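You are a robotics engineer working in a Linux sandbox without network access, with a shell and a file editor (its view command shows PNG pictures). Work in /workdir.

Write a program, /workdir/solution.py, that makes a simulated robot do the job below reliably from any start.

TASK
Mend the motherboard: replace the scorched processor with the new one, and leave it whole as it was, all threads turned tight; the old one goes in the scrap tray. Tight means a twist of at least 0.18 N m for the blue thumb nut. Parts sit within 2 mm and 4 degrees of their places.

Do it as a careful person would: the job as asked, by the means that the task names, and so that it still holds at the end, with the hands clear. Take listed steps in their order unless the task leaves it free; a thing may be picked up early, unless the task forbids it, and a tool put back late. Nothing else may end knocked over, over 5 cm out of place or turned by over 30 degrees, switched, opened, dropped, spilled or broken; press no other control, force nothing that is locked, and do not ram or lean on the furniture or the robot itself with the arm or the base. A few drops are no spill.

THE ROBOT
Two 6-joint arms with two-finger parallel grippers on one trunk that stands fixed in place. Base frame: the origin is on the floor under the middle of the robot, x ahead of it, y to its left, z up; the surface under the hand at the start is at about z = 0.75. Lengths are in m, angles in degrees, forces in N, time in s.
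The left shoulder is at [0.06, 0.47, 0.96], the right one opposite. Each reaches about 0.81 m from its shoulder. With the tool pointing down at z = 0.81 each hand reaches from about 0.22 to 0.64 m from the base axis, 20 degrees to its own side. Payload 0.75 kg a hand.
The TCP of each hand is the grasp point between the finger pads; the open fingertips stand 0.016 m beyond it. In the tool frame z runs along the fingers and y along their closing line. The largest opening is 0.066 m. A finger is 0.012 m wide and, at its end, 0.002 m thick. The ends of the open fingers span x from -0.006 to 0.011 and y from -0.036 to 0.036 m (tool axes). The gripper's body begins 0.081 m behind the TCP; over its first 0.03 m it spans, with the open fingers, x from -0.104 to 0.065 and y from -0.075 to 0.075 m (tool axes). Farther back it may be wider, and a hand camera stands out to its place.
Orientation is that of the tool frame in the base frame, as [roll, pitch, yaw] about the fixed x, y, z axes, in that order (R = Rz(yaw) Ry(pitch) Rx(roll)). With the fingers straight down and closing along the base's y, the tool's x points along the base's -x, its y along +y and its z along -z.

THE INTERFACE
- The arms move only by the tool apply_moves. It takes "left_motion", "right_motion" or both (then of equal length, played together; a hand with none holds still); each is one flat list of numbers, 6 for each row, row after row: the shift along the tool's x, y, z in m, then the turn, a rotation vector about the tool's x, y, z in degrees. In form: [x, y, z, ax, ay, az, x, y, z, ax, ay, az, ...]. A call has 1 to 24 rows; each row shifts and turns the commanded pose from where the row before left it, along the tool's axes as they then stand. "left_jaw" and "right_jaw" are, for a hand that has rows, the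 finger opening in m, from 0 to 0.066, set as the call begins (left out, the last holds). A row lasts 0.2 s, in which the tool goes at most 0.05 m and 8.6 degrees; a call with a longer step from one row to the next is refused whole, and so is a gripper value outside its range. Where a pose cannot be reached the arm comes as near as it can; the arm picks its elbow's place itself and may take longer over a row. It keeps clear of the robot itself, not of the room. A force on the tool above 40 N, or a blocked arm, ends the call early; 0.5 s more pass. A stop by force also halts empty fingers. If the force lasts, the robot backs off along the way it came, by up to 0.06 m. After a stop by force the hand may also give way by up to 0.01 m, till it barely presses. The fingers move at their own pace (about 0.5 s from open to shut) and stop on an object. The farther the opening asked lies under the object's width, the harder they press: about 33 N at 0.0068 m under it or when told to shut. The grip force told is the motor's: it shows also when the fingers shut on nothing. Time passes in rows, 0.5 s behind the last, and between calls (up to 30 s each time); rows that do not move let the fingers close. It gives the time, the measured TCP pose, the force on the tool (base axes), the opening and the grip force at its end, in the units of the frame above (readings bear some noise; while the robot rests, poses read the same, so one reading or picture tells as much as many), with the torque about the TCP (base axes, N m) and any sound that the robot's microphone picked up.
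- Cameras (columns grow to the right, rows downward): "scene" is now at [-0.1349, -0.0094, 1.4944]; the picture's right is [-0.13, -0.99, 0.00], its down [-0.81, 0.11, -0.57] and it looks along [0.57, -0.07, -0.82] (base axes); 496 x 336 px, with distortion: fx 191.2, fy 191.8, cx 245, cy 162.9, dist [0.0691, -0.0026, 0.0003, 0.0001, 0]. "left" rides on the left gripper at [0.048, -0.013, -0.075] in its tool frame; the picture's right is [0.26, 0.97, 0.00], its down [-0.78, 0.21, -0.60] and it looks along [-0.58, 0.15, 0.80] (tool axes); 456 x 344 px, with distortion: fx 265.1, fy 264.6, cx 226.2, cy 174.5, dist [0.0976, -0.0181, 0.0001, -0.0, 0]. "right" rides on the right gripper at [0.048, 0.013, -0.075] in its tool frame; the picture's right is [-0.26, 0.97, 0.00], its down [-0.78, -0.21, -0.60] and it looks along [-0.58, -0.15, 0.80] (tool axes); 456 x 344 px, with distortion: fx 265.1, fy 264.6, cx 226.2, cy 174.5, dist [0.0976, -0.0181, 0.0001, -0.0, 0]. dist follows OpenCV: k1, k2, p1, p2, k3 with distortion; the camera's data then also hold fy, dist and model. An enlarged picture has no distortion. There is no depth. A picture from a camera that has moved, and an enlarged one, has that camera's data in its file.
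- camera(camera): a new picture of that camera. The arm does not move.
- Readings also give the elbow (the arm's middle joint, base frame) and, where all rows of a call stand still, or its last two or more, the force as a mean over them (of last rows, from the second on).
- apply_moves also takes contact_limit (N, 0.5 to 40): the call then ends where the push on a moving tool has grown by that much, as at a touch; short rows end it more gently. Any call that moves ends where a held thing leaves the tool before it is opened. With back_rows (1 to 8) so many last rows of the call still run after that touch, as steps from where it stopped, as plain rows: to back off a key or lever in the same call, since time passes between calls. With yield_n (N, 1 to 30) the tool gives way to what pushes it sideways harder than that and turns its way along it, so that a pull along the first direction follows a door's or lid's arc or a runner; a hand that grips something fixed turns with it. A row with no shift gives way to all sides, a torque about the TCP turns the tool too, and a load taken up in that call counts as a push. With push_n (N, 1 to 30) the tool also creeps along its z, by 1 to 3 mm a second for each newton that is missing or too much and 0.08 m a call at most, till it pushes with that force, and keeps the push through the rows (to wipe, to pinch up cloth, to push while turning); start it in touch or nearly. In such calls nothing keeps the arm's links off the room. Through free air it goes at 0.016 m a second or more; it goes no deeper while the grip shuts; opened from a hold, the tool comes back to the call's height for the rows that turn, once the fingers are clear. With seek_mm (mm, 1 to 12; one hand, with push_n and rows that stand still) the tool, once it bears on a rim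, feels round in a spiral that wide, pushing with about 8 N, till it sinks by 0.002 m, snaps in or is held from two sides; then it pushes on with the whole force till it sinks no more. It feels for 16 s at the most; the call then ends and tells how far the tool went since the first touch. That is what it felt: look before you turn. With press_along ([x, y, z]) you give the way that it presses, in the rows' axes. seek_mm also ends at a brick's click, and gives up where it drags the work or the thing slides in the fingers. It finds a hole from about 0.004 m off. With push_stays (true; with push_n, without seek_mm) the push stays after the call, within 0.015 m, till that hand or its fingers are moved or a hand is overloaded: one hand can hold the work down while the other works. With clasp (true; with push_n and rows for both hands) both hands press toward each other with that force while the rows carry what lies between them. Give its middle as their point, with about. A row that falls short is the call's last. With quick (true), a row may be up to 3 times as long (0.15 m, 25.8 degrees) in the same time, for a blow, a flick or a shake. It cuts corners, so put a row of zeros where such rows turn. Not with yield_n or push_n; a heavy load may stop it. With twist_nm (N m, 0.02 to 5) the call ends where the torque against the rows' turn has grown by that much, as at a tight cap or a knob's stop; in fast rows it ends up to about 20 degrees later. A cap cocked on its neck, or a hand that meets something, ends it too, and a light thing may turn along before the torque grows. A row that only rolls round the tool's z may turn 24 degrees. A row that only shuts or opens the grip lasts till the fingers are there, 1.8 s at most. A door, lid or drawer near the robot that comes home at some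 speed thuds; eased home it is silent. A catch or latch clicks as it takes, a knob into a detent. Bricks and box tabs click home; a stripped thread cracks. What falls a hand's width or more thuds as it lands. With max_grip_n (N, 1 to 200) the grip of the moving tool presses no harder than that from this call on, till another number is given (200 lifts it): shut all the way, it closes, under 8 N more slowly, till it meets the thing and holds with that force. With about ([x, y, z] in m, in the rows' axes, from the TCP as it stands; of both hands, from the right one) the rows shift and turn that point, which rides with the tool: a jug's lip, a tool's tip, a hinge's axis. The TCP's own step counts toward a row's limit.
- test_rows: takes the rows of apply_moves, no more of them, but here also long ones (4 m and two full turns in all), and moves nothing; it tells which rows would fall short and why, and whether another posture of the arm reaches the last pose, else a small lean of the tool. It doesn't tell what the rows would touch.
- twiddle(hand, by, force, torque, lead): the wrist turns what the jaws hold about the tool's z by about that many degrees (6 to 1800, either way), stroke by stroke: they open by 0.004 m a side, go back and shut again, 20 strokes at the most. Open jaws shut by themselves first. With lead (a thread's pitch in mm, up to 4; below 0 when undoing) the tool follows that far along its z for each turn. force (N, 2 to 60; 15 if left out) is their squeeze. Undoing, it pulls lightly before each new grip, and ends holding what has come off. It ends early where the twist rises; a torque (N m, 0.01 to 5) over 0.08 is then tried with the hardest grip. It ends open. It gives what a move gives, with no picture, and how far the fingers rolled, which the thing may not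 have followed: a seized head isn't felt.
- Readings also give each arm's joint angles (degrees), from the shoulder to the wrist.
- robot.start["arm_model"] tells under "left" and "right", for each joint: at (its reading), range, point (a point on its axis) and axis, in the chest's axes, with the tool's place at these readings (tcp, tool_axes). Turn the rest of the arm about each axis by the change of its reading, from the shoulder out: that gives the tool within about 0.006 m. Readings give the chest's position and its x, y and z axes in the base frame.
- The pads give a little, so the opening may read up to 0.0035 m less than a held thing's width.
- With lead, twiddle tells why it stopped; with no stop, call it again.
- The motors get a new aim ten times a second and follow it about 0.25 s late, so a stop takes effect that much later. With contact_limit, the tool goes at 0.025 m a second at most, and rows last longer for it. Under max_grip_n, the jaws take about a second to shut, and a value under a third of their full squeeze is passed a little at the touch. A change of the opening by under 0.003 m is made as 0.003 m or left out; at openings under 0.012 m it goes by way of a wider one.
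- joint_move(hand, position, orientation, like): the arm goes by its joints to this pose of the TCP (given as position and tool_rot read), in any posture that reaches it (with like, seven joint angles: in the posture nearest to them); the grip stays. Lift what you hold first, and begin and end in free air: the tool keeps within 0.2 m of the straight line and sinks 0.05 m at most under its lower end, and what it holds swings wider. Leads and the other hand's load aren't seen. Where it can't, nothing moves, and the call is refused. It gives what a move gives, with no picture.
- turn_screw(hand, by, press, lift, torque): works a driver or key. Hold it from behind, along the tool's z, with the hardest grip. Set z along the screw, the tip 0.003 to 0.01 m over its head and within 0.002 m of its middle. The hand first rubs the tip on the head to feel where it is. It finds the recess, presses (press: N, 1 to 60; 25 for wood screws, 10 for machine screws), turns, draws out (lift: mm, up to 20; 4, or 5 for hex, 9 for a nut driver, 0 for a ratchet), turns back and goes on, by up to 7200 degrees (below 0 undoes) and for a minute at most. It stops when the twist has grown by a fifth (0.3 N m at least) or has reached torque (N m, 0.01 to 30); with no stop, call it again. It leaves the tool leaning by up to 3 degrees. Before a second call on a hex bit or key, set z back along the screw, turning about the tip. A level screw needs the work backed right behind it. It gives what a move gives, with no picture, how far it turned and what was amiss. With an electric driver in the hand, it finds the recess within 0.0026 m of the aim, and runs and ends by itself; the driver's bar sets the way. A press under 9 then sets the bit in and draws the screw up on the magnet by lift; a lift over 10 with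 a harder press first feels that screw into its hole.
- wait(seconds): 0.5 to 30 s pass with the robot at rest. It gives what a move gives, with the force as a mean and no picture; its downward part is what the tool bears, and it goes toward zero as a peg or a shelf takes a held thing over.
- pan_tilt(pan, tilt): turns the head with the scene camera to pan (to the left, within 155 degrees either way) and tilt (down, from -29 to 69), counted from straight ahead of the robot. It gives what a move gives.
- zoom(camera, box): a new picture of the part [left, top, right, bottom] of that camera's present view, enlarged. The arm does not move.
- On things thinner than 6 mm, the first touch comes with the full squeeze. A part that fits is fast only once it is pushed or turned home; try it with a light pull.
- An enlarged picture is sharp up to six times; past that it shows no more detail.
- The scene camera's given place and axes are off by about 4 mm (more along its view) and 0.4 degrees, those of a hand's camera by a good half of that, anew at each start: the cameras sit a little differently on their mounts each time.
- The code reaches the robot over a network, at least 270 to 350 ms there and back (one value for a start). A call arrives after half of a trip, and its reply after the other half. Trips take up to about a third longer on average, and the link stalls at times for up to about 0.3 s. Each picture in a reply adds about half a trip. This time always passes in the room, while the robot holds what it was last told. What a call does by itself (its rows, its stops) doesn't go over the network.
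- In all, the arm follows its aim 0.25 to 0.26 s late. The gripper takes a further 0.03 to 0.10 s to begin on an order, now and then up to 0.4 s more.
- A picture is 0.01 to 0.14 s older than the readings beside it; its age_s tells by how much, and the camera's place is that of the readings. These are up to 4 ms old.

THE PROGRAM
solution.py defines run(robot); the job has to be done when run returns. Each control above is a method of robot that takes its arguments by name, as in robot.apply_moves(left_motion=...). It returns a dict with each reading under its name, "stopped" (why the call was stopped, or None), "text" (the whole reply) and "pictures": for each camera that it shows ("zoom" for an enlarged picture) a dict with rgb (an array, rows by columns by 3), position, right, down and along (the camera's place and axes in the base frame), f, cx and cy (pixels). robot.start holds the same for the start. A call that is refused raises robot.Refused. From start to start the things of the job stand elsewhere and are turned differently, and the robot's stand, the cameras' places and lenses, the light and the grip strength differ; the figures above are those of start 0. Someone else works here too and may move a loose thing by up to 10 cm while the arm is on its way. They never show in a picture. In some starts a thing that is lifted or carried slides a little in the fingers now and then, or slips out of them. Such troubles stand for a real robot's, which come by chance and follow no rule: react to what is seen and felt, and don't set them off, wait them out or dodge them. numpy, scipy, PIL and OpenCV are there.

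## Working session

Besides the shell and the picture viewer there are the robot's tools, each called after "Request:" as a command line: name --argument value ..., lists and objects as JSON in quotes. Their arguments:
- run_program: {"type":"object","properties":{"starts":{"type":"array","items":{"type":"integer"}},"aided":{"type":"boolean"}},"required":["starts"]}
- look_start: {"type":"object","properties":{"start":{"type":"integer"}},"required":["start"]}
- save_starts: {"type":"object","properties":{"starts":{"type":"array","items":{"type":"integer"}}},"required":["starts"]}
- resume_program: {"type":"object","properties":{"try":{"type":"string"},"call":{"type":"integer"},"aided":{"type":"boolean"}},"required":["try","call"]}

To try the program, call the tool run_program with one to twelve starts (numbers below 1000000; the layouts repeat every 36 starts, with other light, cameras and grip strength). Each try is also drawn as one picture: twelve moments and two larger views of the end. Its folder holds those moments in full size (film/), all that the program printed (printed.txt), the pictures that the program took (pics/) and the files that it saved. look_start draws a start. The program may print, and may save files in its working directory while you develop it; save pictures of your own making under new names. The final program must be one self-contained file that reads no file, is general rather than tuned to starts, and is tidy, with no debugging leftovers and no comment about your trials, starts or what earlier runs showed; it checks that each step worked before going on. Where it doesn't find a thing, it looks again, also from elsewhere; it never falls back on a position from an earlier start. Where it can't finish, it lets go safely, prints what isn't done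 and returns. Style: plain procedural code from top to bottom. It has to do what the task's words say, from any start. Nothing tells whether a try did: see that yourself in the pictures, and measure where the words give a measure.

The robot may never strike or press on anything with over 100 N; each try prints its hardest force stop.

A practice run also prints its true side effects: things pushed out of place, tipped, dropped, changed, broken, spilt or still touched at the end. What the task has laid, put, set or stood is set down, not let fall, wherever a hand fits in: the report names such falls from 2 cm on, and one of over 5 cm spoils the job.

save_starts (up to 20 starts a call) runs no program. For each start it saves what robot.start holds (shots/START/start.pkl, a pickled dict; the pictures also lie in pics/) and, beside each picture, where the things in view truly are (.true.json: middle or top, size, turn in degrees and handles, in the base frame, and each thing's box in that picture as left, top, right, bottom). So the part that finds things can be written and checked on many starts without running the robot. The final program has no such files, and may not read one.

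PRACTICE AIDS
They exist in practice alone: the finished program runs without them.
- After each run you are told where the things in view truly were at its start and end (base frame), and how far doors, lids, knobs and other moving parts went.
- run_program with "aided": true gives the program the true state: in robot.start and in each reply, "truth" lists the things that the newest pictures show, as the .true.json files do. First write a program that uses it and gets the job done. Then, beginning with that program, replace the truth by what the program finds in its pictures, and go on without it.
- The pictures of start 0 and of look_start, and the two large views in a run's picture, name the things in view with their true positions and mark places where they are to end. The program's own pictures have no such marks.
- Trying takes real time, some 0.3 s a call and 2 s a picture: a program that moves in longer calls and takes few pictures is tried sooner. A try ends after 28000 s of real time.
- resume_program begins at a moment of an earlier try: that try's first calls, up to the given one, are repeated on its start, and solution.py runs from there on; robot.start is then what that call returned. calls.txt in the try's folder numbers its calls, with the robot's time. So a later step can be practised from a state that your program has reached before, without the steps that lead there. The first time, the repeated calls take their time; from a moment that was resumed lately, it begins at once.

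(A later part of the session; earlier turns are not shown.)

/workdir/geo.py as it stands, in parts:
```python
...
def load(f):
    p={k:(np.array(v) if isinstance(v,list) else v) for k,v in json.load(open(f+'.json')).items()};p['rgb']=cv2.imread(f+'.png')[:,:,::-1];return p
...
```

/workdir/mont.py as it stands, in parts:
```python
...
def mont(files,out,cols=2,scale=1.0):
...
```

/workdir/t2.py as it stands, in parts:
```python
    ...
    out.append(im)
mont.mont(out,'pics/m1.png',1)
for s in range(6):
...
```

```bash
mkdir -p /workdir/src; cd /workdir; cat > src/a_base.py <<'E'
"""Replace the scorched processor of a motherboard.

The joint readings are too rough for this work, so each hand finds its true pose from the
speckled print of the circuit board, which the head camera photographs first.
Poses are 4x4 matrices; lengths are in m and angles in rad.
"""
import cv2
import numpy as np
from numpy.linalg import inv, norm
from scipy.optimize import least_squares
from scipy.spatial.transform import Rotation

DEG = np.pi / 180
TABLE_Z = 0.75

# The board's frame: origin under the socket, x along the studs, y toward the ports.
PCB_Z = 0.766
PCB_HOLES = np.array([[x, y, PCB_Z] for x in (-0.09, 0.09) for y in (-0.085, 0.075)])
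LABEL = np.array([-0.06, -0.08, PCB_Z])
STUD_X = 0.066
STUD_TOP = 0.794
NUT_TOP = 0.801
RAISED = [(-0.03, 0.03, -0.028, 0.028, 0.766, 0.815), (-0.079, 0.079, -0.013, 0.013, 0.783, 0.801),
          (-0.068, 0.068, -0.066, -0.05, 0.766, 0.774), (-0.065, 0.075, 0.03, 0.08, 0.766, 0.78)]

TIP = 0.016
REAL_JOINTS = [0, 1, 3, 4, 5, 6]


# ---------------------------------------------------------------- geometry

def pose(shift=(0, 0, 0), turn=(0, 0, 0)):
    T = np.eye(4)
    T[:3, :3] = cv2.Rodrigues(np.array(turn, float))[0]
    T[:3, 3] = shift
    return T


def level(position, yaw):
    return pose(position, (0, 0, yaw))


def raised(T, height):
    return pose((0, 0, height)) @ T


def transform(T, points):
    return np.asarray(points, float) @ T[:3, :3].T + T[:3, 3]


def turn_of(T):
    return Rotation.from_matrix(T[:3, :3]).as_rotvec()


def yaw_of(T):
    return np.arctan2(T[1, 0] - T[0, 1], T[0, 0] + T[1, 1])


def tilt_of(T):
    return np.arccos(np.clip(T[2, 2], -1, 1))


def wrap(angle):
    return (angle + np.pi) % (2 * np.pi) - np.pi


def gap(A, B):
    """Shift and turn, in the outer axes, that lead from pose A to pose B."""
    return np.r_[B[:3, 3] - A[:3, 3], turn_of(B[:3, :3] @ A[:3, :3].T)]


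def nudged(T, step):
    """The inverse of gap: nudged(A, gap(A, B)) is B."""
    U = pose(turn=step[3:]) @ T
    U[:3, 3] = T[:3, 3] + step[:3]
    return U


def hand_down(point, heading, lean=0.0, depth=0.0):
    """Tool pose with its camera looking along heading and `point` lying `depth` beyond the TCP."""
    return level(point, heading) @ pose(turn=(0, np.pi - lean, 0)) @ pose((0, 0, -depth))


def heading_of(T):
    return np.arctan2(-T[0, 1], T[1, 1])


# ---------------------------------------------------------------- pictures

def stated_pose(pic):
    T = pose(pic["position"])
    T[:3, :3] = Rotation.from_matrix(np.column_stack([pic["right"], pic["down"], pic["along"]])).as_matrix()
    return T


def project(pic, cam, points):
    Q = transform(inv(cam), points)
    z = np.maximum(Q[..., 2], 1e-3)
    x, y = Q[..., 0] / z, Q[..., 1] / z
    k = pic.get("dist", np.zeros(5))
    r2 = np.minimum(x * x + y * y, 2.0)
    s = 1 + k[0] * r2 + k[1] * r2 * r2
    u = x * s + 2 * k[2] * x * y + k[3] * (r2 + 2 * x * x)
    v = y * s + 2 * k[3] * x * y + k[2] * (r2 + 2 * y * y)
    return np.stack([pic["cx"] + pic["f"] * u, pic["cy"] + pic.get("fy", pic["f"]) * v], -1)


def rays(pic, cam, pixels):
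    K = np.array([[pic["f"], 0, pic["cx"]], [0, pic.get("fy", pic["f"]), pic["cy"]], [0, 0, 1.0]])
    dist = np.asarray(pic.get("dist", np.zeros(5)), float)
    n = cv2.undistortPoints(np.array(pixels, float).reshape(-1, 1, 2), K, dist).reshape(-1, 2)
    return np.column_stack([n, np.ones(len(n))]) @ cam[:3, :3].T


def on_plane(pic, cam, pixels, z):
    d = rays(pic, cam, pixels)
    return cam[:3, 3] + d * ((z - cam[2, 3]) / d[:, 2])[:, None]


def sample(image, pixels):
    pixels = pixels.astype(np.float32)
    return cv2.remap(image, pixels[..., 0], pixels[..., 1], cv2.INTER_LINEAR)


def from_above(pic, cam, image, middle, half, step):
    """The image as it lies on the level square round `middle`; columns follow x and rows y."""
    g = np.arange(-half, half + step / 2, step)
    x, y = np.meshgrid(g, g)
    return sample(image, project(pic, cam, np.stack([x, y, 0 * x], -1) + middle))


def grey(pic):
    return pic["rgb"].astype(np.float32) @ np.float32([0.3, 0.59, 0.11])


def peak(scores):
    """Sub-pixel place and height of the best score; height 0 if it lies on the border."""
    _, best, _, (x, y) = cv2.minMaxLoc(scores)
    if not (0 < x < scores.shape[1] - 1 and 0 < y < scores.shape[0] - 1):
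        return np.array([x, y], float), 0.0
    a, b, c = np.array([scores[y, x - 1:x + 2], scores[y - 1:y + 2, x]]).T
    return np.array([x, y]) + 0.5 * (a - c) / np.minimum(a - 2 * b + c, -1e-9), best


def box_points(box, grow=0.0):
    return np.array([[x, y, z] for x in np.linspace(box[0] - grow, box[1] + grow, 5)
                     for y in (box[2] - grow, box[3] + grow) for z in box[4:]])


def hull_mask(pic, cam, solids):
    mask = np.zeros(pic["rgb"].shape[:2], np.uint8)
    for points in solids:
        pixels = np.clip(project(pic, cam, points), -5000, 5000).round().astype(np.int32)
        cv2.fillConvexPoly(mask, cv2.convexHull(pixels), 1)
    return mask


def blobs(mask, least):
    """Pixels (column, row) of each patch of the mask that has at least so many, largest first."""
    count, labels, stats, _ = cv2.connectedComponentsWithStats(mask.astype(np.uint8))
    order = sorted(range(1, count), key=lambda i: -stats[i, 4])
    return [np.argwhere(labels == i)[:, ::-1] for i in order if stats[i, 4] >= least]


def solve_pose(residuals, start, prior, spread):
    """The pose near `start` with the least residuals, held to `prior` within the six spreads."""
    def cost(step):
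        T = nudged(start, step)
        return np.r_[residuals(T), gap(prior, T) / spread]
    fit = least_squares(cost, np.zeros(6), loss="soft_l1", x_scale=[1e-3] * 3 + [1e-2] * 3, max_nfev=25)
    return nudged(start, fit.x)


def blueness(pic):
    """Above 0 on the blue of the thumb nuts."""
    r, g, b = cv2.split(cv2.GaussianBlur(pic["rgb"].astype(np.float32), (0, 0), 0.7))
    return (b - 0.5 * (r + g)) / (b + 60) - 0.29
E
cat > src/b_board.py <<'E'


# ---------------------------------------------------------------- the board as a landmark

MAP_STEP, MAP_HALF = 0.0005, 0.13
MATCH_STAGES = [(28, 44, 2.2, 5.0), (16, 8, 1.2, 2.0), (12, 4, 1.0, 1.2)]


def scene_zoom(world, points):
    """An enlarged head picture that holds all the points."""
    pixels = project(world["overview"], world["eye"], points)
    height, width = world["overview"]["rgb"].shape[:2]
    box = np.clip([*pixels.min(0), *pixels.max(0)], 0, [width, height] * 2)
    return world["robot"].zoom(camera="scene", box=box.tolist())["pictures"]["zoom"]


def find_blue(pic, cam, z):
    """Middles of the nut-sized blue things whose middle is at height z."""
    found = []
    for pixels in blobs(cv2.morphologyEx(np.uint8(blueness(pic) > 0), cv2.MORPH_OPEN, np.ones((3, 3))), 12):
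        middle = on_plane(pic, cam, pixels.mean(0), z)[0]
        if 0.00028 < len(pixels) * (transform(inv(cam), middle)[2] / pic["f"]) ** 2 < 0.0011:
            found.append(middle)
    return found


def board_from_nuts(pic, cam):
    nuts = find_blue(pic, cam, NUT_TOP - 0.0075)
    pairs = [(a, b) for a in nuts for b in nuts if abs(norm(a - b) - 2 * STUD_X) < 0.008]
    boards = [level([*(a + b)[:2] / 2, 0], np.arctan2(*(b - a)[1::-1])) for a, b in pairs]
    return max(boards, default=None,
               key=lambda B: from_above(pic, inv(B) @ cam, grey(pic), LABEL, 0.005, 0.001).mean()
               - from_above(pic, inv(B) @ cam, grey(pic), LABEL * [-0.5, 1, 1], 0.005, 0.001).mean())


def view_from_holes(pic, cam):
    """The head camera's pose in the board's frame, refined on the four corner holes."""
    step = 0.00025
    radius = np.hypot(*np.mgrid[-16:17, -16:17]) * step
    ring = cv2.GaussianBlur(np.float32((radius > 0.0013) & (radius < 0.0028)), (0, 0), 1.5)
    seen = []
    for hole in PCB_HOLES:
        patch = from_above(pic, cam, grey(pic), hole, 40 * step, step)
        place, score = peak(cv2.matchTemplate(patch, ring, cv2.TM_CCOEFF_NORMED))
        if score < 0.4:
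            return None
        seen.append(project(pic, cam, hole + [*(place - 24) * step, 0]))
    cam = solve_pose(lambda T: (project(pic, T, PCB_HOLES) - seen).ravel() / 0.15,
                     cam, cam, [0.05, 0.05, 0.005, 0.007, 0.007, 0.05])
    return cam if np.abs(project(pic, cam, PCB_HOLES) - seen).max() < 0.8 else None


def speck_map(pic, cam):
    """The small bright marks of the board seen from above, and where they are in plain view."""
    middle = (0, 0, PCB_Z)
    hidden = hull_mask(pic, cam, [box_points(box, 0.001) for box in RAISED])
    layers = np.dstack([cv2.GaussianBlur(grey(pic), (0, 0), 0.6), np.float32(1 - hidden)])
    top, free = cv2.split(from_above(pic, cam, layers, middle, MAP_HALF, MAP_STEP))
    return cv2.morphologyEx(top, cv2.MORPH_TOPHAT, np.ones((9, 9))) * (free > 0.99), free > 0.99


def match_specks(world, pic, cam, size, reach, blur):
    """Points of the board's print and the pixels at which this picture shows them."""
    known, known_free = world["specks"]
    seen, seen_free = speck_map(pic, cam)
    known, seen = (cv2.GaussianBlur(m, (0, 0), blur) for m in (known, seen))
    free = known_free & seen_free
    zero, span, wide = round(MAP_HALF / MAP_STEP), np.arange(-size, size + 1), size + reach
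    points, shifts = [], []
    for i in range(zero - 180 + size, zero + 161 - size, size * 2 // 3):
        for j in range(zero - 190 + size, zero + 191 - size, size * 2 // 3):
            window = np.s_[i - size:i + size + 1, j - size:j + size + 1]
            patch = known[window]
            if free[window].mean() < 0.6 or patch.std() < 2.5:
                continue
            area = seen[i - wide:i + wide + 1, j - wide:j + wide + 1]
            place, score = peak(cv2.matchTemplate(area, patch, cv2.TM_CCOEFF_NORMED))
            if score > (0.4 if reach > 20 else 0.65):
                w = np.maximum(patch - patch.mean(), 0) ** 2
                middle = np.array([j + w.sum(0) @ span / w.sum(), i + w.sum(1) @ span / w.sum()])
                points.append([*(middle - zero) * MAP_STEP, PCB_Z])
                shifts.append([*(place - reach) * MAP_STEP, 0])
    points, shifts = np.reshape(points, (-1, 3)), np.reshape(shifts, (-1, 3))
    return points, project(pic, cam, points + shifts)


def match_board(world, pic, guess, stages):
    cam = guess
    for size, reach, blur, tolerance in stages:
        points, pixels = match_specks(world, pic, cam, size, reach, blur)
        if len(points) < 6:
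            return None
        steps = np.diag([0.006] * 3 + [0.05] * 3)
        now = project(pic, cam, points)
        slopes = np.stack([(project(pic, nudged(cam, s / 100), points) - now) * 100 for s in steps], -1)
        picks = np.random.default_rng(0).integers(len(points), size=(300, 4))
        A, b = slopes[picks].reshape(300, 8, 6), (pixels - now)[picks].reshape(300, 8, 1)
        At = A.transpose(0, 2, 1)
        tries = np.linalg.solve(At @ A + tolerance * np.eye(6), At @ b)[..., 0]
        agree = norm(np.einsum("nij,kj->kni", slopes, tries) - (pixels - now), axis=2) < tolerance
        good = agree[np.argmax(agree.sum(1) - 0.1 * (tries ** 2).sum(1))]
        if good.sum() < 5:
            return None
        cam = solve_pose(lambda T: (project(pic, T, points[good]) - pixels[good]).ravel() / 0.4,
                         cam, guess, [0.01] * 3 + [0.05] * 3)
    sure = good.sum() >= 45 and good.mean() > 0.65 and points[good, :2].std(0).min() > 0.007
    return cam if sure else None


def camera_from_board(world, pic, guess, search):
    """A hand camera's true pose, or None; with search, the guess may be several degrees off."""
    board = world["board"]
    guess = inv(board) @ guess
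    tries = [(guess, MATCH_STAGES[1:]), (guess, MATCH_STAGES)]
    if search:
        tries += [(nudged(guess, [0, 0, 0, 0.08 * np.cos(a), 0.08 * np.sin(a), 0]), MATCH_STAGES)
                  for a in np.arange(6) * np.pi / 3]
    for start, stages in tries:
        cam = match_board(world, pic, start, stages)
        if cam is not None and norm(gap(start, cam) * [1, 1, 1, 0.1, 0.1, 0.1]) > 0.003:
            cam = match_board(world, pic, cam, MATCH_STAGES[1:])
        if cam is not None:
            return board @ cam
    return None


def find_board(world):
    robot = world["robot"]
    for pan, tilt in ((0, 52), (0, 46), (20, 52), (-20, 52)):
        robot.pan_tilt(pan=pan, tilt=tilt)
        robot.wait(seconds=0.5)
        world["overview"] = robot.camera(camera="scene")["pictures"]["scene"]
        eye = world["eye"] = stated_pose(world["overview"])
        area = transform(level((0, 0, 0), pan * DEG), box_points((0.22, 0.7, -0.45, 0.45, TABLE_Z, TABLE_Z)))
        board = board_from_nuts(scene_zoom(world, area), eye)
        if board is None:
            continue
        pic = scene_zoom(world, transform(board, box_points((-0.1, 0.1, -0.095, 0.085, PCB_Z, PCB_Z))))
        board = board_from_nuts(pic, eye)
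        view = None if board is None else view_from_holes(pic, inv(board) @ eye)
        if view is not None:
            world.update(board=board, eye=board @ view, specks=speck_map(pic, view))
            return
    raise RuntimeError("the motherboard was not found")
E
cat > src/c_arm.py <<'E'


# ---------------------------------------------------------------- the arms

def new_arm(world, name):
    start = world["robot"].start
    model, chest = start["arm_model"][name], np.array(start["chest position"])
    home = pose(chest + model["tcp"])
    home[:3, :3] = Rotation.from_matrix(np.transpose(model["tool_axes"])).as_matrix()
    axes = np.array(model["axis"])[REAL_JOINTS]
    arm = dict(name=name, robot=world["robot"], home=home, axes=axes / norm(axes, axis=1)[:, None],
               pivots=np.array(model["point"])[REAL_JOINTS] + chest,
               home_joints=np.radians(model["at"])[REAL_JOINTS], limits=np.radians(model["range"])[REAL_JOINTS],
               sightings=[])
    take_readings(arm, start)
    arm["aim"] = arm["read"]
    return arm


def take_readings(arm, reply):
    name = arm["name"]
    arm["read"] = pose(reply[name + "_position"],
                       Rotation.from_euler("xyz", reply[name + "_tool_rot"], degrees=True).as_rotvec())
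    arm["joints"] = np.radians(reply[name + "_joint angles"])[REAL_JOINTS]
    arm["opening"] = reply[name + "_grip_width"]
    arm["reply"] = reply


def forward(arm, joints):
    """The tool's pose and the Jacobian at these joint angles."""
    T, axes, pivots = np.eye(4), [], []
    for axis, pivot, angle in zip(arm["axes"], arm["pivots"], joints - arm["home_joints"]):
        axes.append(T[:3, :3] @ axis)
        pivots.append(transform(T, pivot))
        turn = pose(turn=axis * angle)
        turn[:3, 3] = pivot - turn[:3, :3] @ pivot
        T = T @ turn
    T = T @ arm["home"]
    return T, np.vstack([np.cross(axes, T[:3, 3] - pivots).T, np.transpose(axes)])


def bearing(arm, point):
    away = np.asarray(point)[:2] - arm["pivots"][1, :2]
    return np.arctan2(away[1], away[0])


def stretch(arm, T):
    """Distance from shoulder to wrist with the tool at T."""
    wrist = transform(inv(arm["home"]), arm["pivots"][4])
    return norm(transform(T, wrist) - arm["pivots"][1])


def joint_move(arm, T):
    angles = Rotation.from_matrix(T[:3, :3]).as_euler("xyz", degrees=True)
    reply = arm["robot"].joint_move(hand=arm["name"], position=T[:3, 3].tolist(), orientation=angles.tolist())
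    take_readings(arm, reply)
    arm["aim"] = arm["read"] if reply["stopped"] else T
E
cat > build.py <<'E'
import glob,sys
s=''.join(open(f).read() for f in sorted(glob.glob('/workdir/src/*.py')))
open('/workdir/lib.py','w').write(s)
E
python3 build.py; cat > solution.py <<'E'
import sys;sys.path.insert(0,'/workdir')
from lib import *
import pickle
def run(robot):
    world=dict(robot=robot)
    arms=[new_arm(world,n) for n in('left','right')]
    for a,s in zip(arms,(1,-1)): joint_move(a,hand_down((0.25,0.55*s,1.05),0))
    find_board(world)
    B=world['board'];print(B[:2,3],yaw_of(B)/DEG)
    log=[]
    def snap(a,tag):
        log.append((tag,a['name'],a['reply'],robot.camera(camera=a['name'])['pictures'][a['name']]))
    for a,s in zip(arms,(1,-1)):
        b=bearing(a,B[:3,3]);S=a['pivots'][1]*[1,1,0];d=min(0.56,norm(B[:3,3]-S))
        def at(db,dr,z): return S+[(d+dr)*np.cos(b+db),(d+dr)*np.sin(b+db),z]
        def to(p): return np.arctan2(B[1,3]-p[1],B[0,3]-p[0])
        L=[(at(0,-.03,.93),b,0),(at(0,0,.87),b,0),(at(0,0,.87),b+1.2,0),(at(0,0,.87),b+2.5,0),(at(0,0,.87),b-1.2,0),(at(0,0,.87),b-2.5,0),(at(0,0.04,.87),b,.3),(at(0,0,.87),b+1.3,.3)]
        for p in(at(0,-.15,.86),at(.3*s,-.1,.87),at(-.25*s,-.08,.86),at(.45*s,-.05,.89)): L.append((p,to(p),0))
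        for p,h,l in L:
            try: joint_move(a,hand_down(p,h,l))
            except robot.Refused as e: print(e);continue
            take_readings(a,robot.wait(seconds=0.5));snap(a,'board')
        joint_move(a,hand_down((0.33,-0.35,0.88),-.5) if s<0 else hand_down((0.30,0.4,0.88),1.0))
        for j in(0.024,0.042,0.066):
            take_readings(a,robot.apply_moves(**{a['name']+'_motion':[0]*12,a['name']+'_jaw':j}));snap(a,'finger')
        joint_move(a,hand_down((0.25,0.55*s,1.05),0))
    for a in arms: del a['robot']
    del world['robot']
    pickle.dump((world,arms,log),open('log.pkl','wb'))
E
```

```text
(no output)
```

Request:
run_program --starts '[0,4,7,12,19,22]' --aided true

```text
start 0: the program ran to its end; ended at 130 s after 95 calls; force stops 0; side effects: none; picture: runs/008_start0/film.png
truly, at the start (base frame, m): returned motherboard middle [0.435, -0.051, 0.772], turned -58.0 degrees; new processor middle [0.455, 0.238, 0.759], turned -51.0 degrees; heat sink middle [0.439, -0.048, 0.797], turned -58.0 degrees; blue thumb nut middle [0.404, 0.007, 0.794], turned -58.0 degrees; blue thumb nut middle [0.474, -0.104, 0.794], turned -58.0 degrees; scrap tray top [0.539, -0.32, 0.754], turned -92.0 degrees; processor holder middle [0.488, 0.194, 0.76], turned -88.0 degrees
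truly, at the end (base frame, m): returned motherboard middle [0.435, -0.051, 0.772], turned -58.0 degrees; new processor middle [0.455, 0.238, 0.759], turned -51.0 degrees; heat sink middle [0.439, -0.048, 0.797], turned -58.0 degrees; blue thumb nut middle [0.404, 0.007, 0.794], turned -58.0 degrees; blue thumb nut middle [0.474, -0.104, 0.794], turned -58.0 degrees; scrap tray top [0.539, -0.32, 0.754], turned -92.0 degrees
[ 0.43964632 -0.04573008] -57.66963954360851

start 4: the program ran to its end; ended at 132 s after 95 calls; force stops 0; side effects: none; picture: runs/008_start4/film.png
truly, at the start (base frame, m): returned motherboard middle [0.413, 0.104, 0.772], turned -51.0 degrees; new processor middle [0.485, 0.312, 0.757], turned 90.0 degrees; heat sink middle [0.417, 0.107, 0.797], turned -51.0 degrees; blue thumb nut middle [0.375, 0.158, 0.794], turned -51.0 degrees; blue thumb nut middle [0.459, 0.056, 0.794], turned -51.0 degrees; scrap tray top [0.483, -0.155, 0.754], turned -109.0 degrees; scrap tray middle [0.483, -0.155, 0.761], turned -109.0 degrees; processor holder middle [0.411, 0.339, 0.76], turned -76.0 degrees; processor change leaflet middle [0.709, 0.146, 0.883], turned -92.0 degrees
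truly, at the end (base frame, m): returned motherboard middle [0.413, 0.104, 0.772], turned -51.0 degrees; new processor middle [0.485, 0.312, 0.757], turned 90.0 degrees; heat sink middle [0.417, 0.107, 0.797], turned -51.0 degrees; blue thumb nut middle [0.375, 0.158, 0.794], turned -51.0 degrees; blue thumb nut middle [0.459, 0.056, 0.794], turned -51.0 degrees; scrap tray top [0.483, -0.155, 0.754], turned -109.0 degrees; processor holder middle [0.411, 0.339, 0.76], turned -76.0 degrees
[0.4208486  0.10882856] -49.96435357350992

start 7: the program ran to its end; ended at 136 s after 95 calls; force stops 0; side effects: none; picture: runs/008_start7/film.png
truly, at the start (base frame, m): returned motherboard middle [0.391, 0.01, 0.772], turned -90.0 degrees; new processor middle [0.417, 0.256, 0.759], turned -29.0 degrees; heat sink middle [0.396, 0.01, 0.797], turned -90.0 degrees; blue thumb nut middle [0.396, 0.076, 0.794], turned -90.0 degrees; blue thumb nut middle [0.395, -0.056, 0.794], turned -90.0 degrees; scrap tray top [0.463, -0.208, 0.754], turned -96.0 degrees; processor holder middle [0.447, 0.301, 0.76], turned -102.0 degrees; scrap tray middle [0.463, -0.208, 0.761], turned -96.0 degrees; processor change leaflet middle [0.705, -0.057, 0.883], turned -79.0 degrees
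truly, at the end (base frame, m): returned motherboard middle [0.391, 0.01, 0.772], turned -90.0 degrees; new processor middle [0.417, 0.256, 0.759], turned -29.0 degrees; heat sink middle [0.396, 0.01, 0.797], turned -90.0 degrees; blue thumb nut middle [0.396, 0.076, 0.794], turned -90.0 degrees; blue thumb nut middle [0.395, -0.056, 0.794], turned -90.0 degrees; scrap tray top [0.463, -0.208, 0.754], turned -96.0 degrees; processor holder middle [0.447, 0.301, 0.76], turned -102.0 degrees
[0.40025224 0.01096957] -90.53609704083591

start 12: the program ran to its end; ended at 134 s after 95 calls; force stops 0; side effects: none; picture: runs/008_start12/film.png
truly, at the start (base frame, m): returned motherboard middle [0.424, 0.023, 0.772], turned -64.0 degrees; new processor middle [0.413, 0.195, 0.759], turned 100.0 degrees; heat sink middle [0.428, 0.025, 0.797], turned -64.0 degrees; blue thumb nut middle [0.4, 0.085, 0.794], turned -64.0 degrees; blue thumb nut middle [0.457, -0.034, 0.794], turned -64.0 degrees; scrap tray top [0.485, -0.212, 0.754], turned -72.0 degrees; scrap tray middle [0.485, -0.212, 0.761], turned -72.0 degrees; processor holder middle [0.405, 0.247, 0.76], turned -83.0 degrees; processor change leaflet middle [0.703, 0.002, 0.883], turned -96.0 degrees
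truly, at the end (base frame, m): returned motherboard middle [0.424, 0.023, 0.772], turned -64.0 degrees; new processor middle [0.413, 0.195, 0.759], turned 100.0 degrees; heat sink middle [0.428, 0.025, 0.797], turned -64.0 degrees; blue thumb nut middle [0.4, 0.085, 0.794], turned -64.0 degrees; blue thumb nut middle [0.457, -0.034, 0.794], turned -64.0 degrees; scrap tray top [0.485, -0.212, 0.754], turned -72.0 degrees; processor holder middle [0.405, 0.247, 0.76], turned -83.0 degrees
[0.42508554 0.02769239] -64.65631021864829

start 19: the program ran to its end; ended at 135 s after 95 calls; force stops 0; side effects: none; picture: runs/008_start19/film.png
truly, at the start (base frame, m): returned motherboard middle [0.377, 0.037, 0.772], turned -93.0 degrees; new processor middle [0.528, 0.265, 0.771], turned 137.0 degrees; heat sink middle [0.382, 0.036, 0.797], turned -93.0 degrees; blue thumb nut middle [0.386, 0.102, 0.794], turned -93.0 degrees; blue thumb nut middle [0.378, -0.03, 0.794], turned -93.0 degrees; scrap tray top [0.534, -0.168, 0.754], turned -74.0 degrees; scrap tray middle [0.534, -0.168, 0.761], turned -74.0 degrees; processor holder middle [0.495, 0.267, 0.76], turned -83.0 degrees
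truly, at the end (base frame, m): returned motherboard middle [0.377, 0.037, 0.772], turned -93.0 degrees; new processor middle [0.528, 0.265, 0.771], turned 137.0 degrees; heat sink middle [0.382, 0.036, 0.797], turned -93.0 degrees; blue thumb nut middle [0.386, 0.102, 0.794], turned -93.0 degrees; blue thumb nut middle [0.378, -0.03, 0.794], turned -93.0 degrees; scrap tray top [0.534, -0.168, 0.754], turned -74.0 degrees
[0.3807366 0.0444529] -93.98134553604395

start 22: the program ran to its end; ended at 134 s after 95 calls; force stops 0; side effects: none; picture: runs/008_start22/film.png
truly, at the start (base frame, m): returned motherboard middle [0.413, 0.02, 0.772], turned -92.0 degrees; new processor middle [0.383, 0.183, 0.758], turned 45.0 degrees; heat sink middle [0.418, 0.02, 0.797], turned -92.0 degrees; blue thumb nut middle [0.42, 0.086, 0.794], turned -92.0 degrees; blue thumb nut middle [0.415, -0.046, 0.794], turned -92.0 degrees; scrap tray top [0.489, -0.223, 0.754], turned -96.0 degrees; processor holder middle [0.45, 0.221, 0.76], turned -96.0 degrees; scrap tray middle [0.489, -0.223, 0.761], turned -96.0 degrees
truly, at the end (base frame, m): returned motherboard middle [0.413, 0.02, 0.772], turned -92.0 degrees; new processor middle [0.383, 0.183, 0.758], turned 45.0 degrees; heat sink middle [0.418, 0.02, 0.797], turned -92.0 degrees; blue thumb nut middle [0.42, 0.086, 0.794], turned -92.0 degrees; blue thumb nut middle [0.415, -0.046, 0.794], turned -92.0 degrees; scorched processor middle [0.418, 0.02, 0.777], turned -92.0 degrees; scrap tray top [0.489, -0.223, 0.754], turned -96.0 degrees
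[0.41814958 0.01255726] -92.4226587007483
```

```bash
cd /workdir; cat > t4.py <<'E'
from lib import *
import pickle,time,glob
np.set_printoptions(precision=1,suppress=True,linewidth=200)
ALL=[]
for d in sorted(glob.glob('runs/008_*')):
    world,arms,log=pickle.load(open(d+'/log.pkl','rb'))
    for a in arms:
        obs=[];t0=time.time();fails=[]
        for k,(tag,n,r,p) in enumerate(log):
            if n!=a['name'] or tag!='board':continue
            take_readings(a,r)
            cam=camera_from_board(world,p,stated_pose(p),True)
            if cam is None: fails.append(k);continue
            obs.append((a['read'],a['joints'],stated_pose(p),cam,k))
        print(d,a['name'],len(obs),fails,round(time.time()-t0,1))
        ALL.append((d,a,obs))
pickle.dump(ALL,open('obs.pkl','wb'))
E
python3 t4.py
cat > t5.py <<'E'
from lib import *
import pickle
np.set_printoptions(precision=2,suppress=True,linewidth=200)
ALL=pickle.load(open('obs.pkl','rb'));out={}
for d,a,obs in ALL:
    X0=inv(obs[0][0])@obs[0][2]
    def pred(x,o):
        q=o[1];F=forward(a,q)[0];G=forward(a,q+x[:6])[0]
        return nudged(nudged(o[0],gap(F,G)),x[6:12])@nudged(X0,x[12:18])
    pr=np.array([.05]*6+[.006,.006,.003,.003,.003,.01]+[.003]*3+[.005]*3)
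    def res(x): return np.r_[np.concatenate([gap(pred(x,o),o[3])/([.0005]*3+[.003]*3) for o in obs]),x/pr]
    x=least_squares(res,np.zeros(18),x_scale=pr,loss='soft_l1').x
    E=np.array([gap(pred(x,o),o[3]) for o in obs])
    print(d[5:],a['name'],'dq',x[:6]/DEG,'base',x[6:9]*1e3,x[9:12]/DEG,'mount',x[12:15]*1e3,x[15:]/DEG,'rms',E[:,:3].std(0)*1e3,E[:,3:].std(0)/DEG)
    X=nudged(X0,x[12:18]);out[d,a['name']]=X
    if d.endswith('t0') or d.endswith('t12'):
        for o in obs:
            g=gap(o[0],o[3]@inv(X));print('     ',(o[1]/DEG).round(),g[:3]*1e3,g[3:]/DEG)
pickle.dump(out,open('X.pkl','wb'))
E
python3 t5.py
```

```text
runs/008_start0 left 9 [3, 7, 11] 13.3
runs/008_start0 right 11 [21] 9.9
runs/008_start12 left 11 [7] 9.5
runs/008_start12 right 12 [] 9.9
runs/008_start19 left 11 [6] 9.0
runs/008_start19 right 12 [] 8.3
runs/008_start22 left 12 [] 8.8
runs/008_start22 right 12 [] 8.5
runs/008_start4 left 10 [7, 11] 8.8
runs/008_start4 right 12 [] 10.8
runs/008_start7 left 12 [] 6.6
runs/008_start7 right 12 [] 8.0
008_start0 left dq [ 0.39 -0.09  0.5  -1.04  0.22  1.84] base [ 2.65  2.67 -0.33] [ 0.03  0.02 -0.42] mount [1.53 0.16 1.87] [-0.11  0.36 -0.02] rms [0.8  0.78 0.47] [0.1  0.1  0.07]
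      [54. 38. 58.  0. 85.  0.] [ 1.26  4.82 -0.95] [ 1.16 -0.48  0.95]
      [54. 49. 51.  0. 82.  0.] [ 0.82  4.62 -1.54] [ 1.25 -0.42  0.85]
      [54. 49. 51.  0. 81. 68.] [ 0.99  4.55 -1.37] [ 1.35 -0.36  0.84]
      [ 54.  49.  51.   0.  81. -68.] [ 0.5   4.83 -1.98] [ 1.16 -0.5   0.83]
      [  54.   49.   51.   -0.   81. -143.] [ 0.1   4.76 -2.46] [ 1.2  -0.67  0.9 ]
      [54. 46. 61. -0. 59. -0.] [ 0.84  4.5  -2.63] [0.83 0.04 0.53]
      [ 54.  22. 103.   0.  57.   0.] [ 0.36  6.85 -1.76] [ 1.01 -0.36  0.41]
      [ 36.  28.  89.  -0.  64. -51.] [ 1.06  6.59 -2.02] [ 0.96 -0.2   0.49]
      [68. 32. 84.  0. 65. 48.] [-0.08  5.36 -2.04] [ 0.95 -0.76  0.66]
008_start0 right dq [-0.88  0.05 -0.31  3.66  0.41 -0.38] base [ 2.87 -4.22  0.46] [-0.09  0.07  1.34] mount [ 1.57 -0.58  2.98] [-0.19 -0.04  0.01] rms [1.12 1.18 1.22] [0.34 0.25 0.14]
      [48. 38. 58. -0. 84.  0.] [-1.47 -0.44  2.48] [2.46 2.59 0.45]
      [48. 49. 51. -0. 82.  0.] [ 0.16 -1.06  1.37] [2.47 2.69 0.27]
      [ 48.  49.  51.  -0.  82. -69.] [-0.07  0.05  1.97] [2.19 2.81 0.26]
      [  48.   49.   51.   -0.   81. -143.] [-0.77 -1.65  1.38] [2.67 2.9  0.07]
      [48. 49. 51.  0. 82. 69.] [ 0.09 -2.67  2.93] [3.1  2.9  0.32]
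      [ 48.  49.  51.   0.  81. 143.] [ 0.17 -1.23  1.34] [2.07 3.23 0.29]
      [ 42.  46.  58.  17.  75. -85.] [4.12 1.31 6.25] [2.19 2.37 0.27]
      [ 48.  21. 103.   0.  57.  -0.] [-1.86 -0.71  1.12] [ 1.78  2.35 -1.54]
      [ 31.  27.  90.  -0.  64. -63.] [ 0.52 -0.6   3.79] [ 2.43  2.26 -0.9 ]
      [62. 32. 84.  0. 65. 63.] [-1.21 -2.01  0.65] [ 1.29  3.13 -0.72]
      [ 22.  35.  72.  -0.  74. -89.] [ 2.12 -0.67  4.16] [ 2.97  2.07 -0.24]
008_start12 left dq [ 0.6   0.19  0.42 -0.96  0.42 -1.14] base [2.18 5.23 5.09] [ 0.11  0.08 -0.26] mount [-1.01  3.27  6.01] [-0.02 -0.13 -0.  ] rms [2.13 3.05 2.36] [1.07 0.34 0.17]
      [51. 38. 58.  0. 84. -0.] [-1.78  5.11  1.83] [ 1.87  0.03 -2.11]
      [51. 49. 52.  0. 81. -0.] [-1.84  5.33  0.83] [ 1.71  0.1  -2.18]
      [51. 49. 51.  0. 81. 68.] [-1.9   5.84  0.68] [ 1.79 -0.3  -2.13]
      [ 51.  49.  51.   0.  81. 143.] [-1.86  7.41  1.46] [ 1.23 -0.11 -2.01]
      [ 50.  49.  51.   0.  81. -69.] [-1.95  6.33 -0.16] [ 1.13  0.53 -2.11]
      [  50.   49.   51.    0.   81. -143.] [-2.77  6.36  0.59] [ 1.67  0.12 -2.21]
      [50. 46. 61.  0. 58. -0.] [-1.34  5.92  0.58] [ 2.15  0.68 -2.65]
      [ 51.  22. 103.   0.  57.   0.] [-1.93  8.06  1.59] [ 1.57  0.2  -2.52]
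      [ 33.  27.  90.  -0.  64. -62.] [-1.49  6.55  1.41] [ 1.26  0.49 -2.46]
      [65. 32. 84.  0. 65. 62.] [-7.62 13.23  8.9 ] [-2.12 -0.43 -2.75]
      [ 25.  36.  72.  -0.  74. -88.] [-1.64  7.76  3.07] [ 0.94  0.22 -2.08]
008_start12 right dq [-0.78 -0.03  0.08  1.68  1.09  3.99] base [-1.65  2.39  1.87] [-0.07  0.09  0.1 ] mount [ 4.7   0.09 -0.7 ] [ 0.24 -0.2   0.03] rms [0.82 1.25 0.45] [0.2  0.41 0.09]
      [54. 38. 59.  0. 84. -0.] [-2.99 -1.45  2.17] [-0.14  1.68 -4.91]
      [54. 49. 51.  0. 81. -0.] [-2.28 -1.15  2.03] [-0.17  1.64 -4.93]
      [ 54.  49.  51.  -0.  81. -68.] [-3.02 -0.51  2.38] [-0.16  1.98 -4.92]
      [  54.   49.   51.   -0.   81. -143.] [-3.21 -1.13  2.29] [-0.24  2.75 -4.82]
      [54. 49. 51.  0. 81. 68.] [-2.42 -3.78  1.94] [ 0.12  1.93 -4.78]
      [ 54.  49.  51.   0.  81. 143.] [-2.2  -4.01  2.47] [ 0.43  2.99 -4.98]
      [54. 46. 61.  0. 58.  0.] [-1.15 -2.68  0.68] [ 0.69  2.54 -5.11]
      [ 48.  46.  59.  17.  74. -85.] [-2.06 -0.18  4.27] [-0.51  3.04 -4.68]
      [ 54.  22. 103.   0.  57.  -0.] [-4.51 -1.19  1.34] [-0.33  1.76 -5.77]
      [ 37.  27.  89.  -0.  64. -54.] [-4.61 -1.7   1.94] [ 0.24  2.   -5.38]
      [68. 32. 84. -0. 65. 52.] [-2.45 -1.96  2.15] [-0.64  2.03 -5.35]
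      [ 28.  36.  71.  -0.  74. -80.] [-3.3  -1.58  1.77] [ 0.49  2.27 -5.15]
008_start19 left dq [ 1.24  0.68  0.09 -2.1  -3.   -0.32] base [-5.09 12.02  0.23] [ 0.18 -0.25 -0.34] mount [1.5  0.48 0.69] [-0.16  0.02 -0.  ] rms [0.38 1.07 0.92] [0.21 0.22 0.09]
008_start19 right dq [-0.38  0.62 -0.58 -1.6   1.82  1.51] base [-4.44 13.63  0.92] [-0.01 -0.05  2.09] mount [1.64 0.45 3.33] [-0.07 -0.17  0.01] rms [3.63 2.19 3.05] [1.22 1.52 0.15]
008_start22 left dq [-0.    0.44 -0.24  0.72 -1.33  1.95] base [-2.93 -3.83  1.19] [ 0.18 -0.03 -0.06] mount [ 0.45 -0.7   1.92] [-0.09 -0.07 -0.01] rms [0.39 0.97 0.78] [0.23 0.18 0.05]
008_start22 right dq [ 0.01  0.42 -0.18 -1.12 -3.7  -1.54] base [-14.78  -5.52   0.21] [-0.04  0.53 -1.34] mount [ 4.74  1.07 -5.24] [ 0.19 -0.52 -0.01] rms [2.32 0.95 1.83] [0.22 1.06 0.08]
008_start4 left dq [ 0.76 -0.03  0.18 -4.07 -0.18  1.68] base [-0.39 -5.38  1.51] [0.12 0.03 0.42] mount [ 1.14 -0.64  4.87] [-0.02 -0.18 -0.01] rms [0.75 1.18 1.02] [0.36 0.18 0.1 ]
008_start4 right dq [-0.3   0.46 -0.33  1.73 -0.48  2.32] base [ 2.73 -3.96  1.23] [-0.19 -0.11 -0.22] mount [ 2.79 -1.37 -0.72] [-0.49 -0.26  0.03] rms [0.85 0.77 1.21] [0.12 0.17 0.16]
008_start7 left dq [-0.08  0.03  0.06 -0.2  -0.39  0.17] base [2.25 0.63 0.33] [ 0.28  0.   -0.23] mount [ 3.77 -1.63 -0.2 ] [ 0.01 -0.01  0.01] rms [0.53 1.09 1.02] [0.27 0.21 0.1 ]
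008_start7 right dq [-0.21  0.05  0.37 -0.39 -0.31  0.4 ] base [1.91 3.12 1.31] [-0.02  0.02 -0.03] mount [1.11 1.96 1.57] [-0.15  0.07 -0.01] rms [1.09 1.78 0.78] [0.22 0.3  0.24]
```

```bash
cd /workdir; cat >> src/a_base.py <<'E'


def polyline(corners, spacing, trim=0.0):
    """Points along a chain of corners, with its direction at each."""
    points, directions = [], []
    for a, b in zip(np.asarray(corners, float)[:-1], np.asarray(corners, float)[1:]):
        length = norm(b - a)
        for s in np.linspace(trim, length - trim, max(2, round(length / spacing))):
            points.append(a + (b - a) * s / length)
            directions.append((b - a) / length)
    return np.array(points), np.array(directions)


def edge_normals(pic, cam, points, directions, outward):
    """Pixels of edge points, and the edge's normals there, pointing out of the thing."""
    pixels = project(pic, cam, points)
    normals = (project(pic, cam, points + 1e-4 * directions) - pixels)[:, ::-1] * [1, -1]
    side = np.sign(((project(pic, cam, points + 1e-4 * outward) - pixels) * normals).sum(1))
    return pixels, normals * (side / np.maximum(norm(normals, axis=1), 1e-12))[:, None]


def find_edges(image, pixels, normals, reach):
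    """Along each normal, the pixel at which the image falls most steeply, and how steeply."""
    steps = np.arange(-reach - 1.5, reach + 1.6, 0.5)
    line = pixels[:, None] + steps[:, None] * normals[:, None]
    profile = sum(sample(image, line + s * normals[:, None, ::-1] * [1, -1]) for s in (-1, 0, 1)) / 3
    fall = profile[:, :-4] - profile[:, 4:]
    steps, rows = steps[2:-2], np.arange(len(pixels))
    best = (fall * (1 - 0.3 * (steps / (reach + 1)) ** 2))[:, 1:-1].argmax(1) + 1
    a, b, c = (fall[rows, best + k] for k in (-1, 0, 1))
    offset = steps[best] + np.clip(0.25 * (a - c) / np.minimum(a - 2 * b + c, -1e-9), -0.5, 0.5)
    found = pixels + offset[:, None] * normals
    inside = ((found > 4) & (found < np.array(image.shape[1::-1]) - 5)).all(1)
    return found, b * inside
E
python3 build.py; cat > t6.py <<'E'
from lib import *
import pickle,glob,mont
np.set_printoptions(precision=2,suppress=True,linewidth=200)
def model(m,w):
    a,sf,t,sx,sy,g=m
    P=[];D=[];O=[]
    for s in(-1,1):
        y=s*(w/2+g)
        L=[([(-a,y,TIP),(a,y,TIP)],(0,-s,1),0.001),([(-a,y,TIP),(-a-sf*.03,y,TIP-.03)],(-1,-s,0),0.002),([(a,y+s*t,TIP),(a+sx*.03,y+s*(t+sy*.03),TIP-.03)],(1,s,0),0.002)]
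        for c,o,sp in L:
            p,d=polyline(c,1,0.001);p=np.linspace(p[0],p[-1],12);P.append(p);D.append(np.tile(d[0],(12,1)));O.append(np.tile(o,(12,1)))
    return np.vstack(P),np.vstack(D),np.vstack(O)
data=[]
for d in sorted(glob.glob('runs/008_*')):
    world,arms,log=pickle.load(open(d+'/log.pkl','rb'))
    for a in arms:
        pics=[]
        for tag,n,r,p in log:
            if n==a['name'] and tag=='finger':
                take_readings(a,r);pics.append((p,a['opening']));X=inv(a['read'])@stated_pose(p)
        data.append((d,a['name'],X,pics))
m=np.array([.005,.2,.0015,.2,.5,0.]);xs=np.zeros((len(data),6))
for reach in(22,12,6,3,2):
    M=[]
    for (d,n,X,pics),x in zip(data,xs):
        mm=[]
        for p,w in pics[1:]:
            P,D,O=model(m,w);u,nn=edge_normals(p,nudged(X,x),P,D,O)
            f,s=find_edges(np.minimum(grey(p),255),u,nn,reach);mm.append((f,nn,s>25))
        M.append(mm)
    def res(v,raw=False):
        r=[]
        for (d,n,X,pics),x,mm in zip(data,v[6:].reshape(-1,6),M):
            for (p,w),(f,nn,ok) in zip(pics[1:],mm):
                r.append((((project(p,nudged(X,x),model(v[:6],w)[0])-f)*nn).sum(1))[ok]/.3)
            if not raw: r.append(x/([.002]*3+[.004]*3))
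        return np.concatenate(r)
    v=least_squares(res,np.r_[m,xs.ravel()],x_scale=np.r_[.001,.1,.001,.1,.1,.001,[.002]*72],loss='soft_l1',max_nfev=8).x
    m=v[:6];xs=v[6:].reshape(-1,6);print(reach,m*[1e3,1,1e3,1,1,1e3],np.median(np.abs(res(v,True)))*.3)
print(m.tolist());print(np.c_[xs[:,:3]*1e3,xs[:,3:]/DEG]);print(xs.mean(0)*1e3)
pickle.dump({(d,n):nudged(X,x) for (d,n,X,pics),x in zip(data,xs)},open('Xf.pkl','wb'))
out=[]
for (d,n,X,pics),x in list(zip(data,xs))[:4]:
    p,w=pics[2];S=2
    im=cv2.resize(p['rgb'][:,:,::-1],None,fx=S,fy=S)
    for u in project(p,nudged(X,x),model(m,w)[0]): cv2.circle(im,tuple(((u+.5)*S-.5).round().astype(int)),1,(0,0,255),-1)
    out.append(im)
mont.mont(out,'pics/m1.png',2,0.8)
E
python3 t6.py
```

```text
22 [-1.4   0.07 -0.74  0.49  0.58  2.76] 1.9920140646411408
12 [-2.26 -0.16 -0.84  0.62  0.58  1.93] 1.6050557725371608
6 [ 0.45 -0.38 -0.91  0.61  0.58  1.17] 0.641106642596654
3 [ 0.45 -0.36 -0.91  0.61  0.58  1.22] 0.32137309603375985
2 [ 0.47 -0.35 -0.99  0.65  0.57  1.71] 0.2108418102274842
[0.0004716824220951569, -0.3545204539643581, -0.0009932487336452508, 0.6462974911999262, 0.5711293575645545, 0.0017059157262370216]
[[-3.69  2.45 -6.69 -0.03  0.02  0.08]
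 [ 1.2   0.55  0.49 -0.    0.01 -0.  ]
 [ 1.89  2.23  0.25 -0.02  0.01  0.  ]
 [ 4.72 -1.9   4.47 -0.01  0.05  0.02]
 [ 3.92  0.27  6.3   0.04  0.06 -0.08]
 [ 3.26  0.65  1.14 -0.    0.02 -0.  ]
 [ 1.6  -0.31  0.2   0.    0.01  0.  ]
 [ 4.48  0.09 -0.57 -0.01  0.03  0.  ]
 [ 5.61  0.74  0.61 -0.01  0.01  0.  ]
 [ 3.9  -1.38  3.61 -0.    0.03 -0.01]
 [ 7.63 -1.85 -1.37 -0.01  0.01  0.05]
 [ 4.08  0.63  0.77 -0.01  0.02  0.  ]]
[ 3.22  0.18  0.77 -0.08  0.4   0.1 ]
```

View /workdir/pics/m1.png

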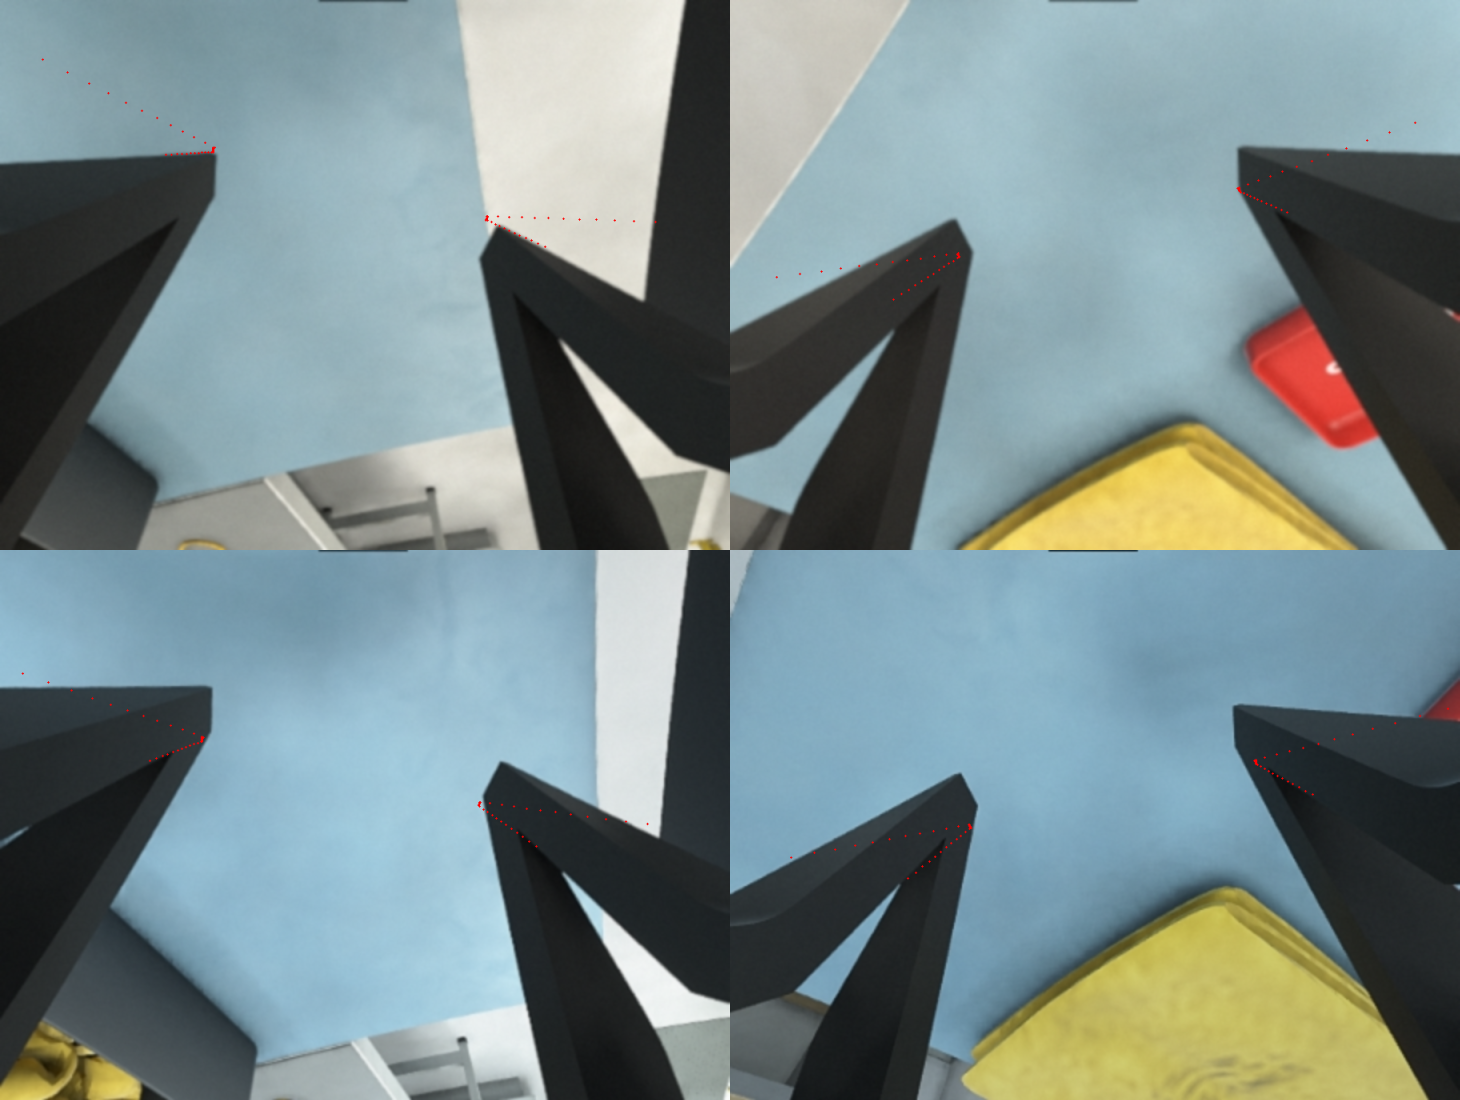

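```bash
cd /workdir; python3 - <<'E'
s=open('t6.py').read()
s=s.replace("(0,-s,1),0.001","(0,-s,0),0.001").replace("(-1,-s,0),0.002","(0,-s,0),0.002").replace("(1,s,0),0.002","(1,0,0),0.002")
s=s.replace("m=np.array([.005,.2,.0015,.2,.5,0.])","m=m0=np.array([.005,.25,.0015,.2,.3,0.])").replace("        return np.concatenate(r)","        if not raw: r.append((v[:6]-m0)/np.array([.00001,.1,.00001,.1,.1,.00001])*(reach>10))\n        return np.concatenate(r)").replace("(22,12,6,3,2)","(22,22,12,6,3,2,2)").replace("[:4]:","[:2]:")
open('t6.py','w').write(s)
E
python3 t6.py
```

```text
22 [ 3.95  0.04  0.52 -0.25  0.04  0.89] 2.563552386965646
22 [ 3.19 -0.04 -1.39 -0.22  0.02  0.94] 1.2382595685593898
12 [ 2.43 -0.1  -1.92 -0.35  0.09  1.65] 0.17091396107513646
6 [ 1.49 -0.15 -2.46 -0.36  0.1   2.53] 0.10130331630021076
3 [ 1.12 -0.21 -3.21 -0.36  0.1   3.26] 0.0662514580205954
2 [ 1.15 -0.29 -3.02 -0.36  0.1   3.07] 0.07024931862035208
2 [ 1.36 -0.32 -2.7  -0.36  0.1   2.66] 0.08369716307726839
[0.0013636780817631046, -0.31787206721482447, -0.0027000021487682798, -0.35650424984271606, 0.09745322061417008, 0.002663569891453361]
[[ 4.8   1.17  2.36 -0.1   0.09 -0.04]
 [ 3.05 -1.38  0.39 -0.03  0.03 -0.02]
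 [-0.08  1.68  2.41 -0.   -0.03 -0.  ]
 [ 5.08 -0.63 -2.41  0.22 -0.01 -0.02]
 [ 2.95 -0.99  2.6  -0.16  0.04  0.13]
 [ 2.96  0.6   1.67 -0.12  0.01  0.04]
 [ 3.4  -0.49  1.66 -0.05  0.07 -0.07]
 [ 5.39  0.34 -4.54  0.02 -0.02 -0.04]
 [ 4.23  0.18  1.44  0.06 -0.04 -0.16]
 [ 4.63 -1.16 -1.11 -0.23  0.02  0.07]
 [ 6.16 -2.41 -1.13  0.01  0.06  0.03]
 [ 3.24  0.78  0.59 -0.23  0.13  0.04]]
[ 3.82 -0.19  0.33 -0.91  0.51 -0.05]
```

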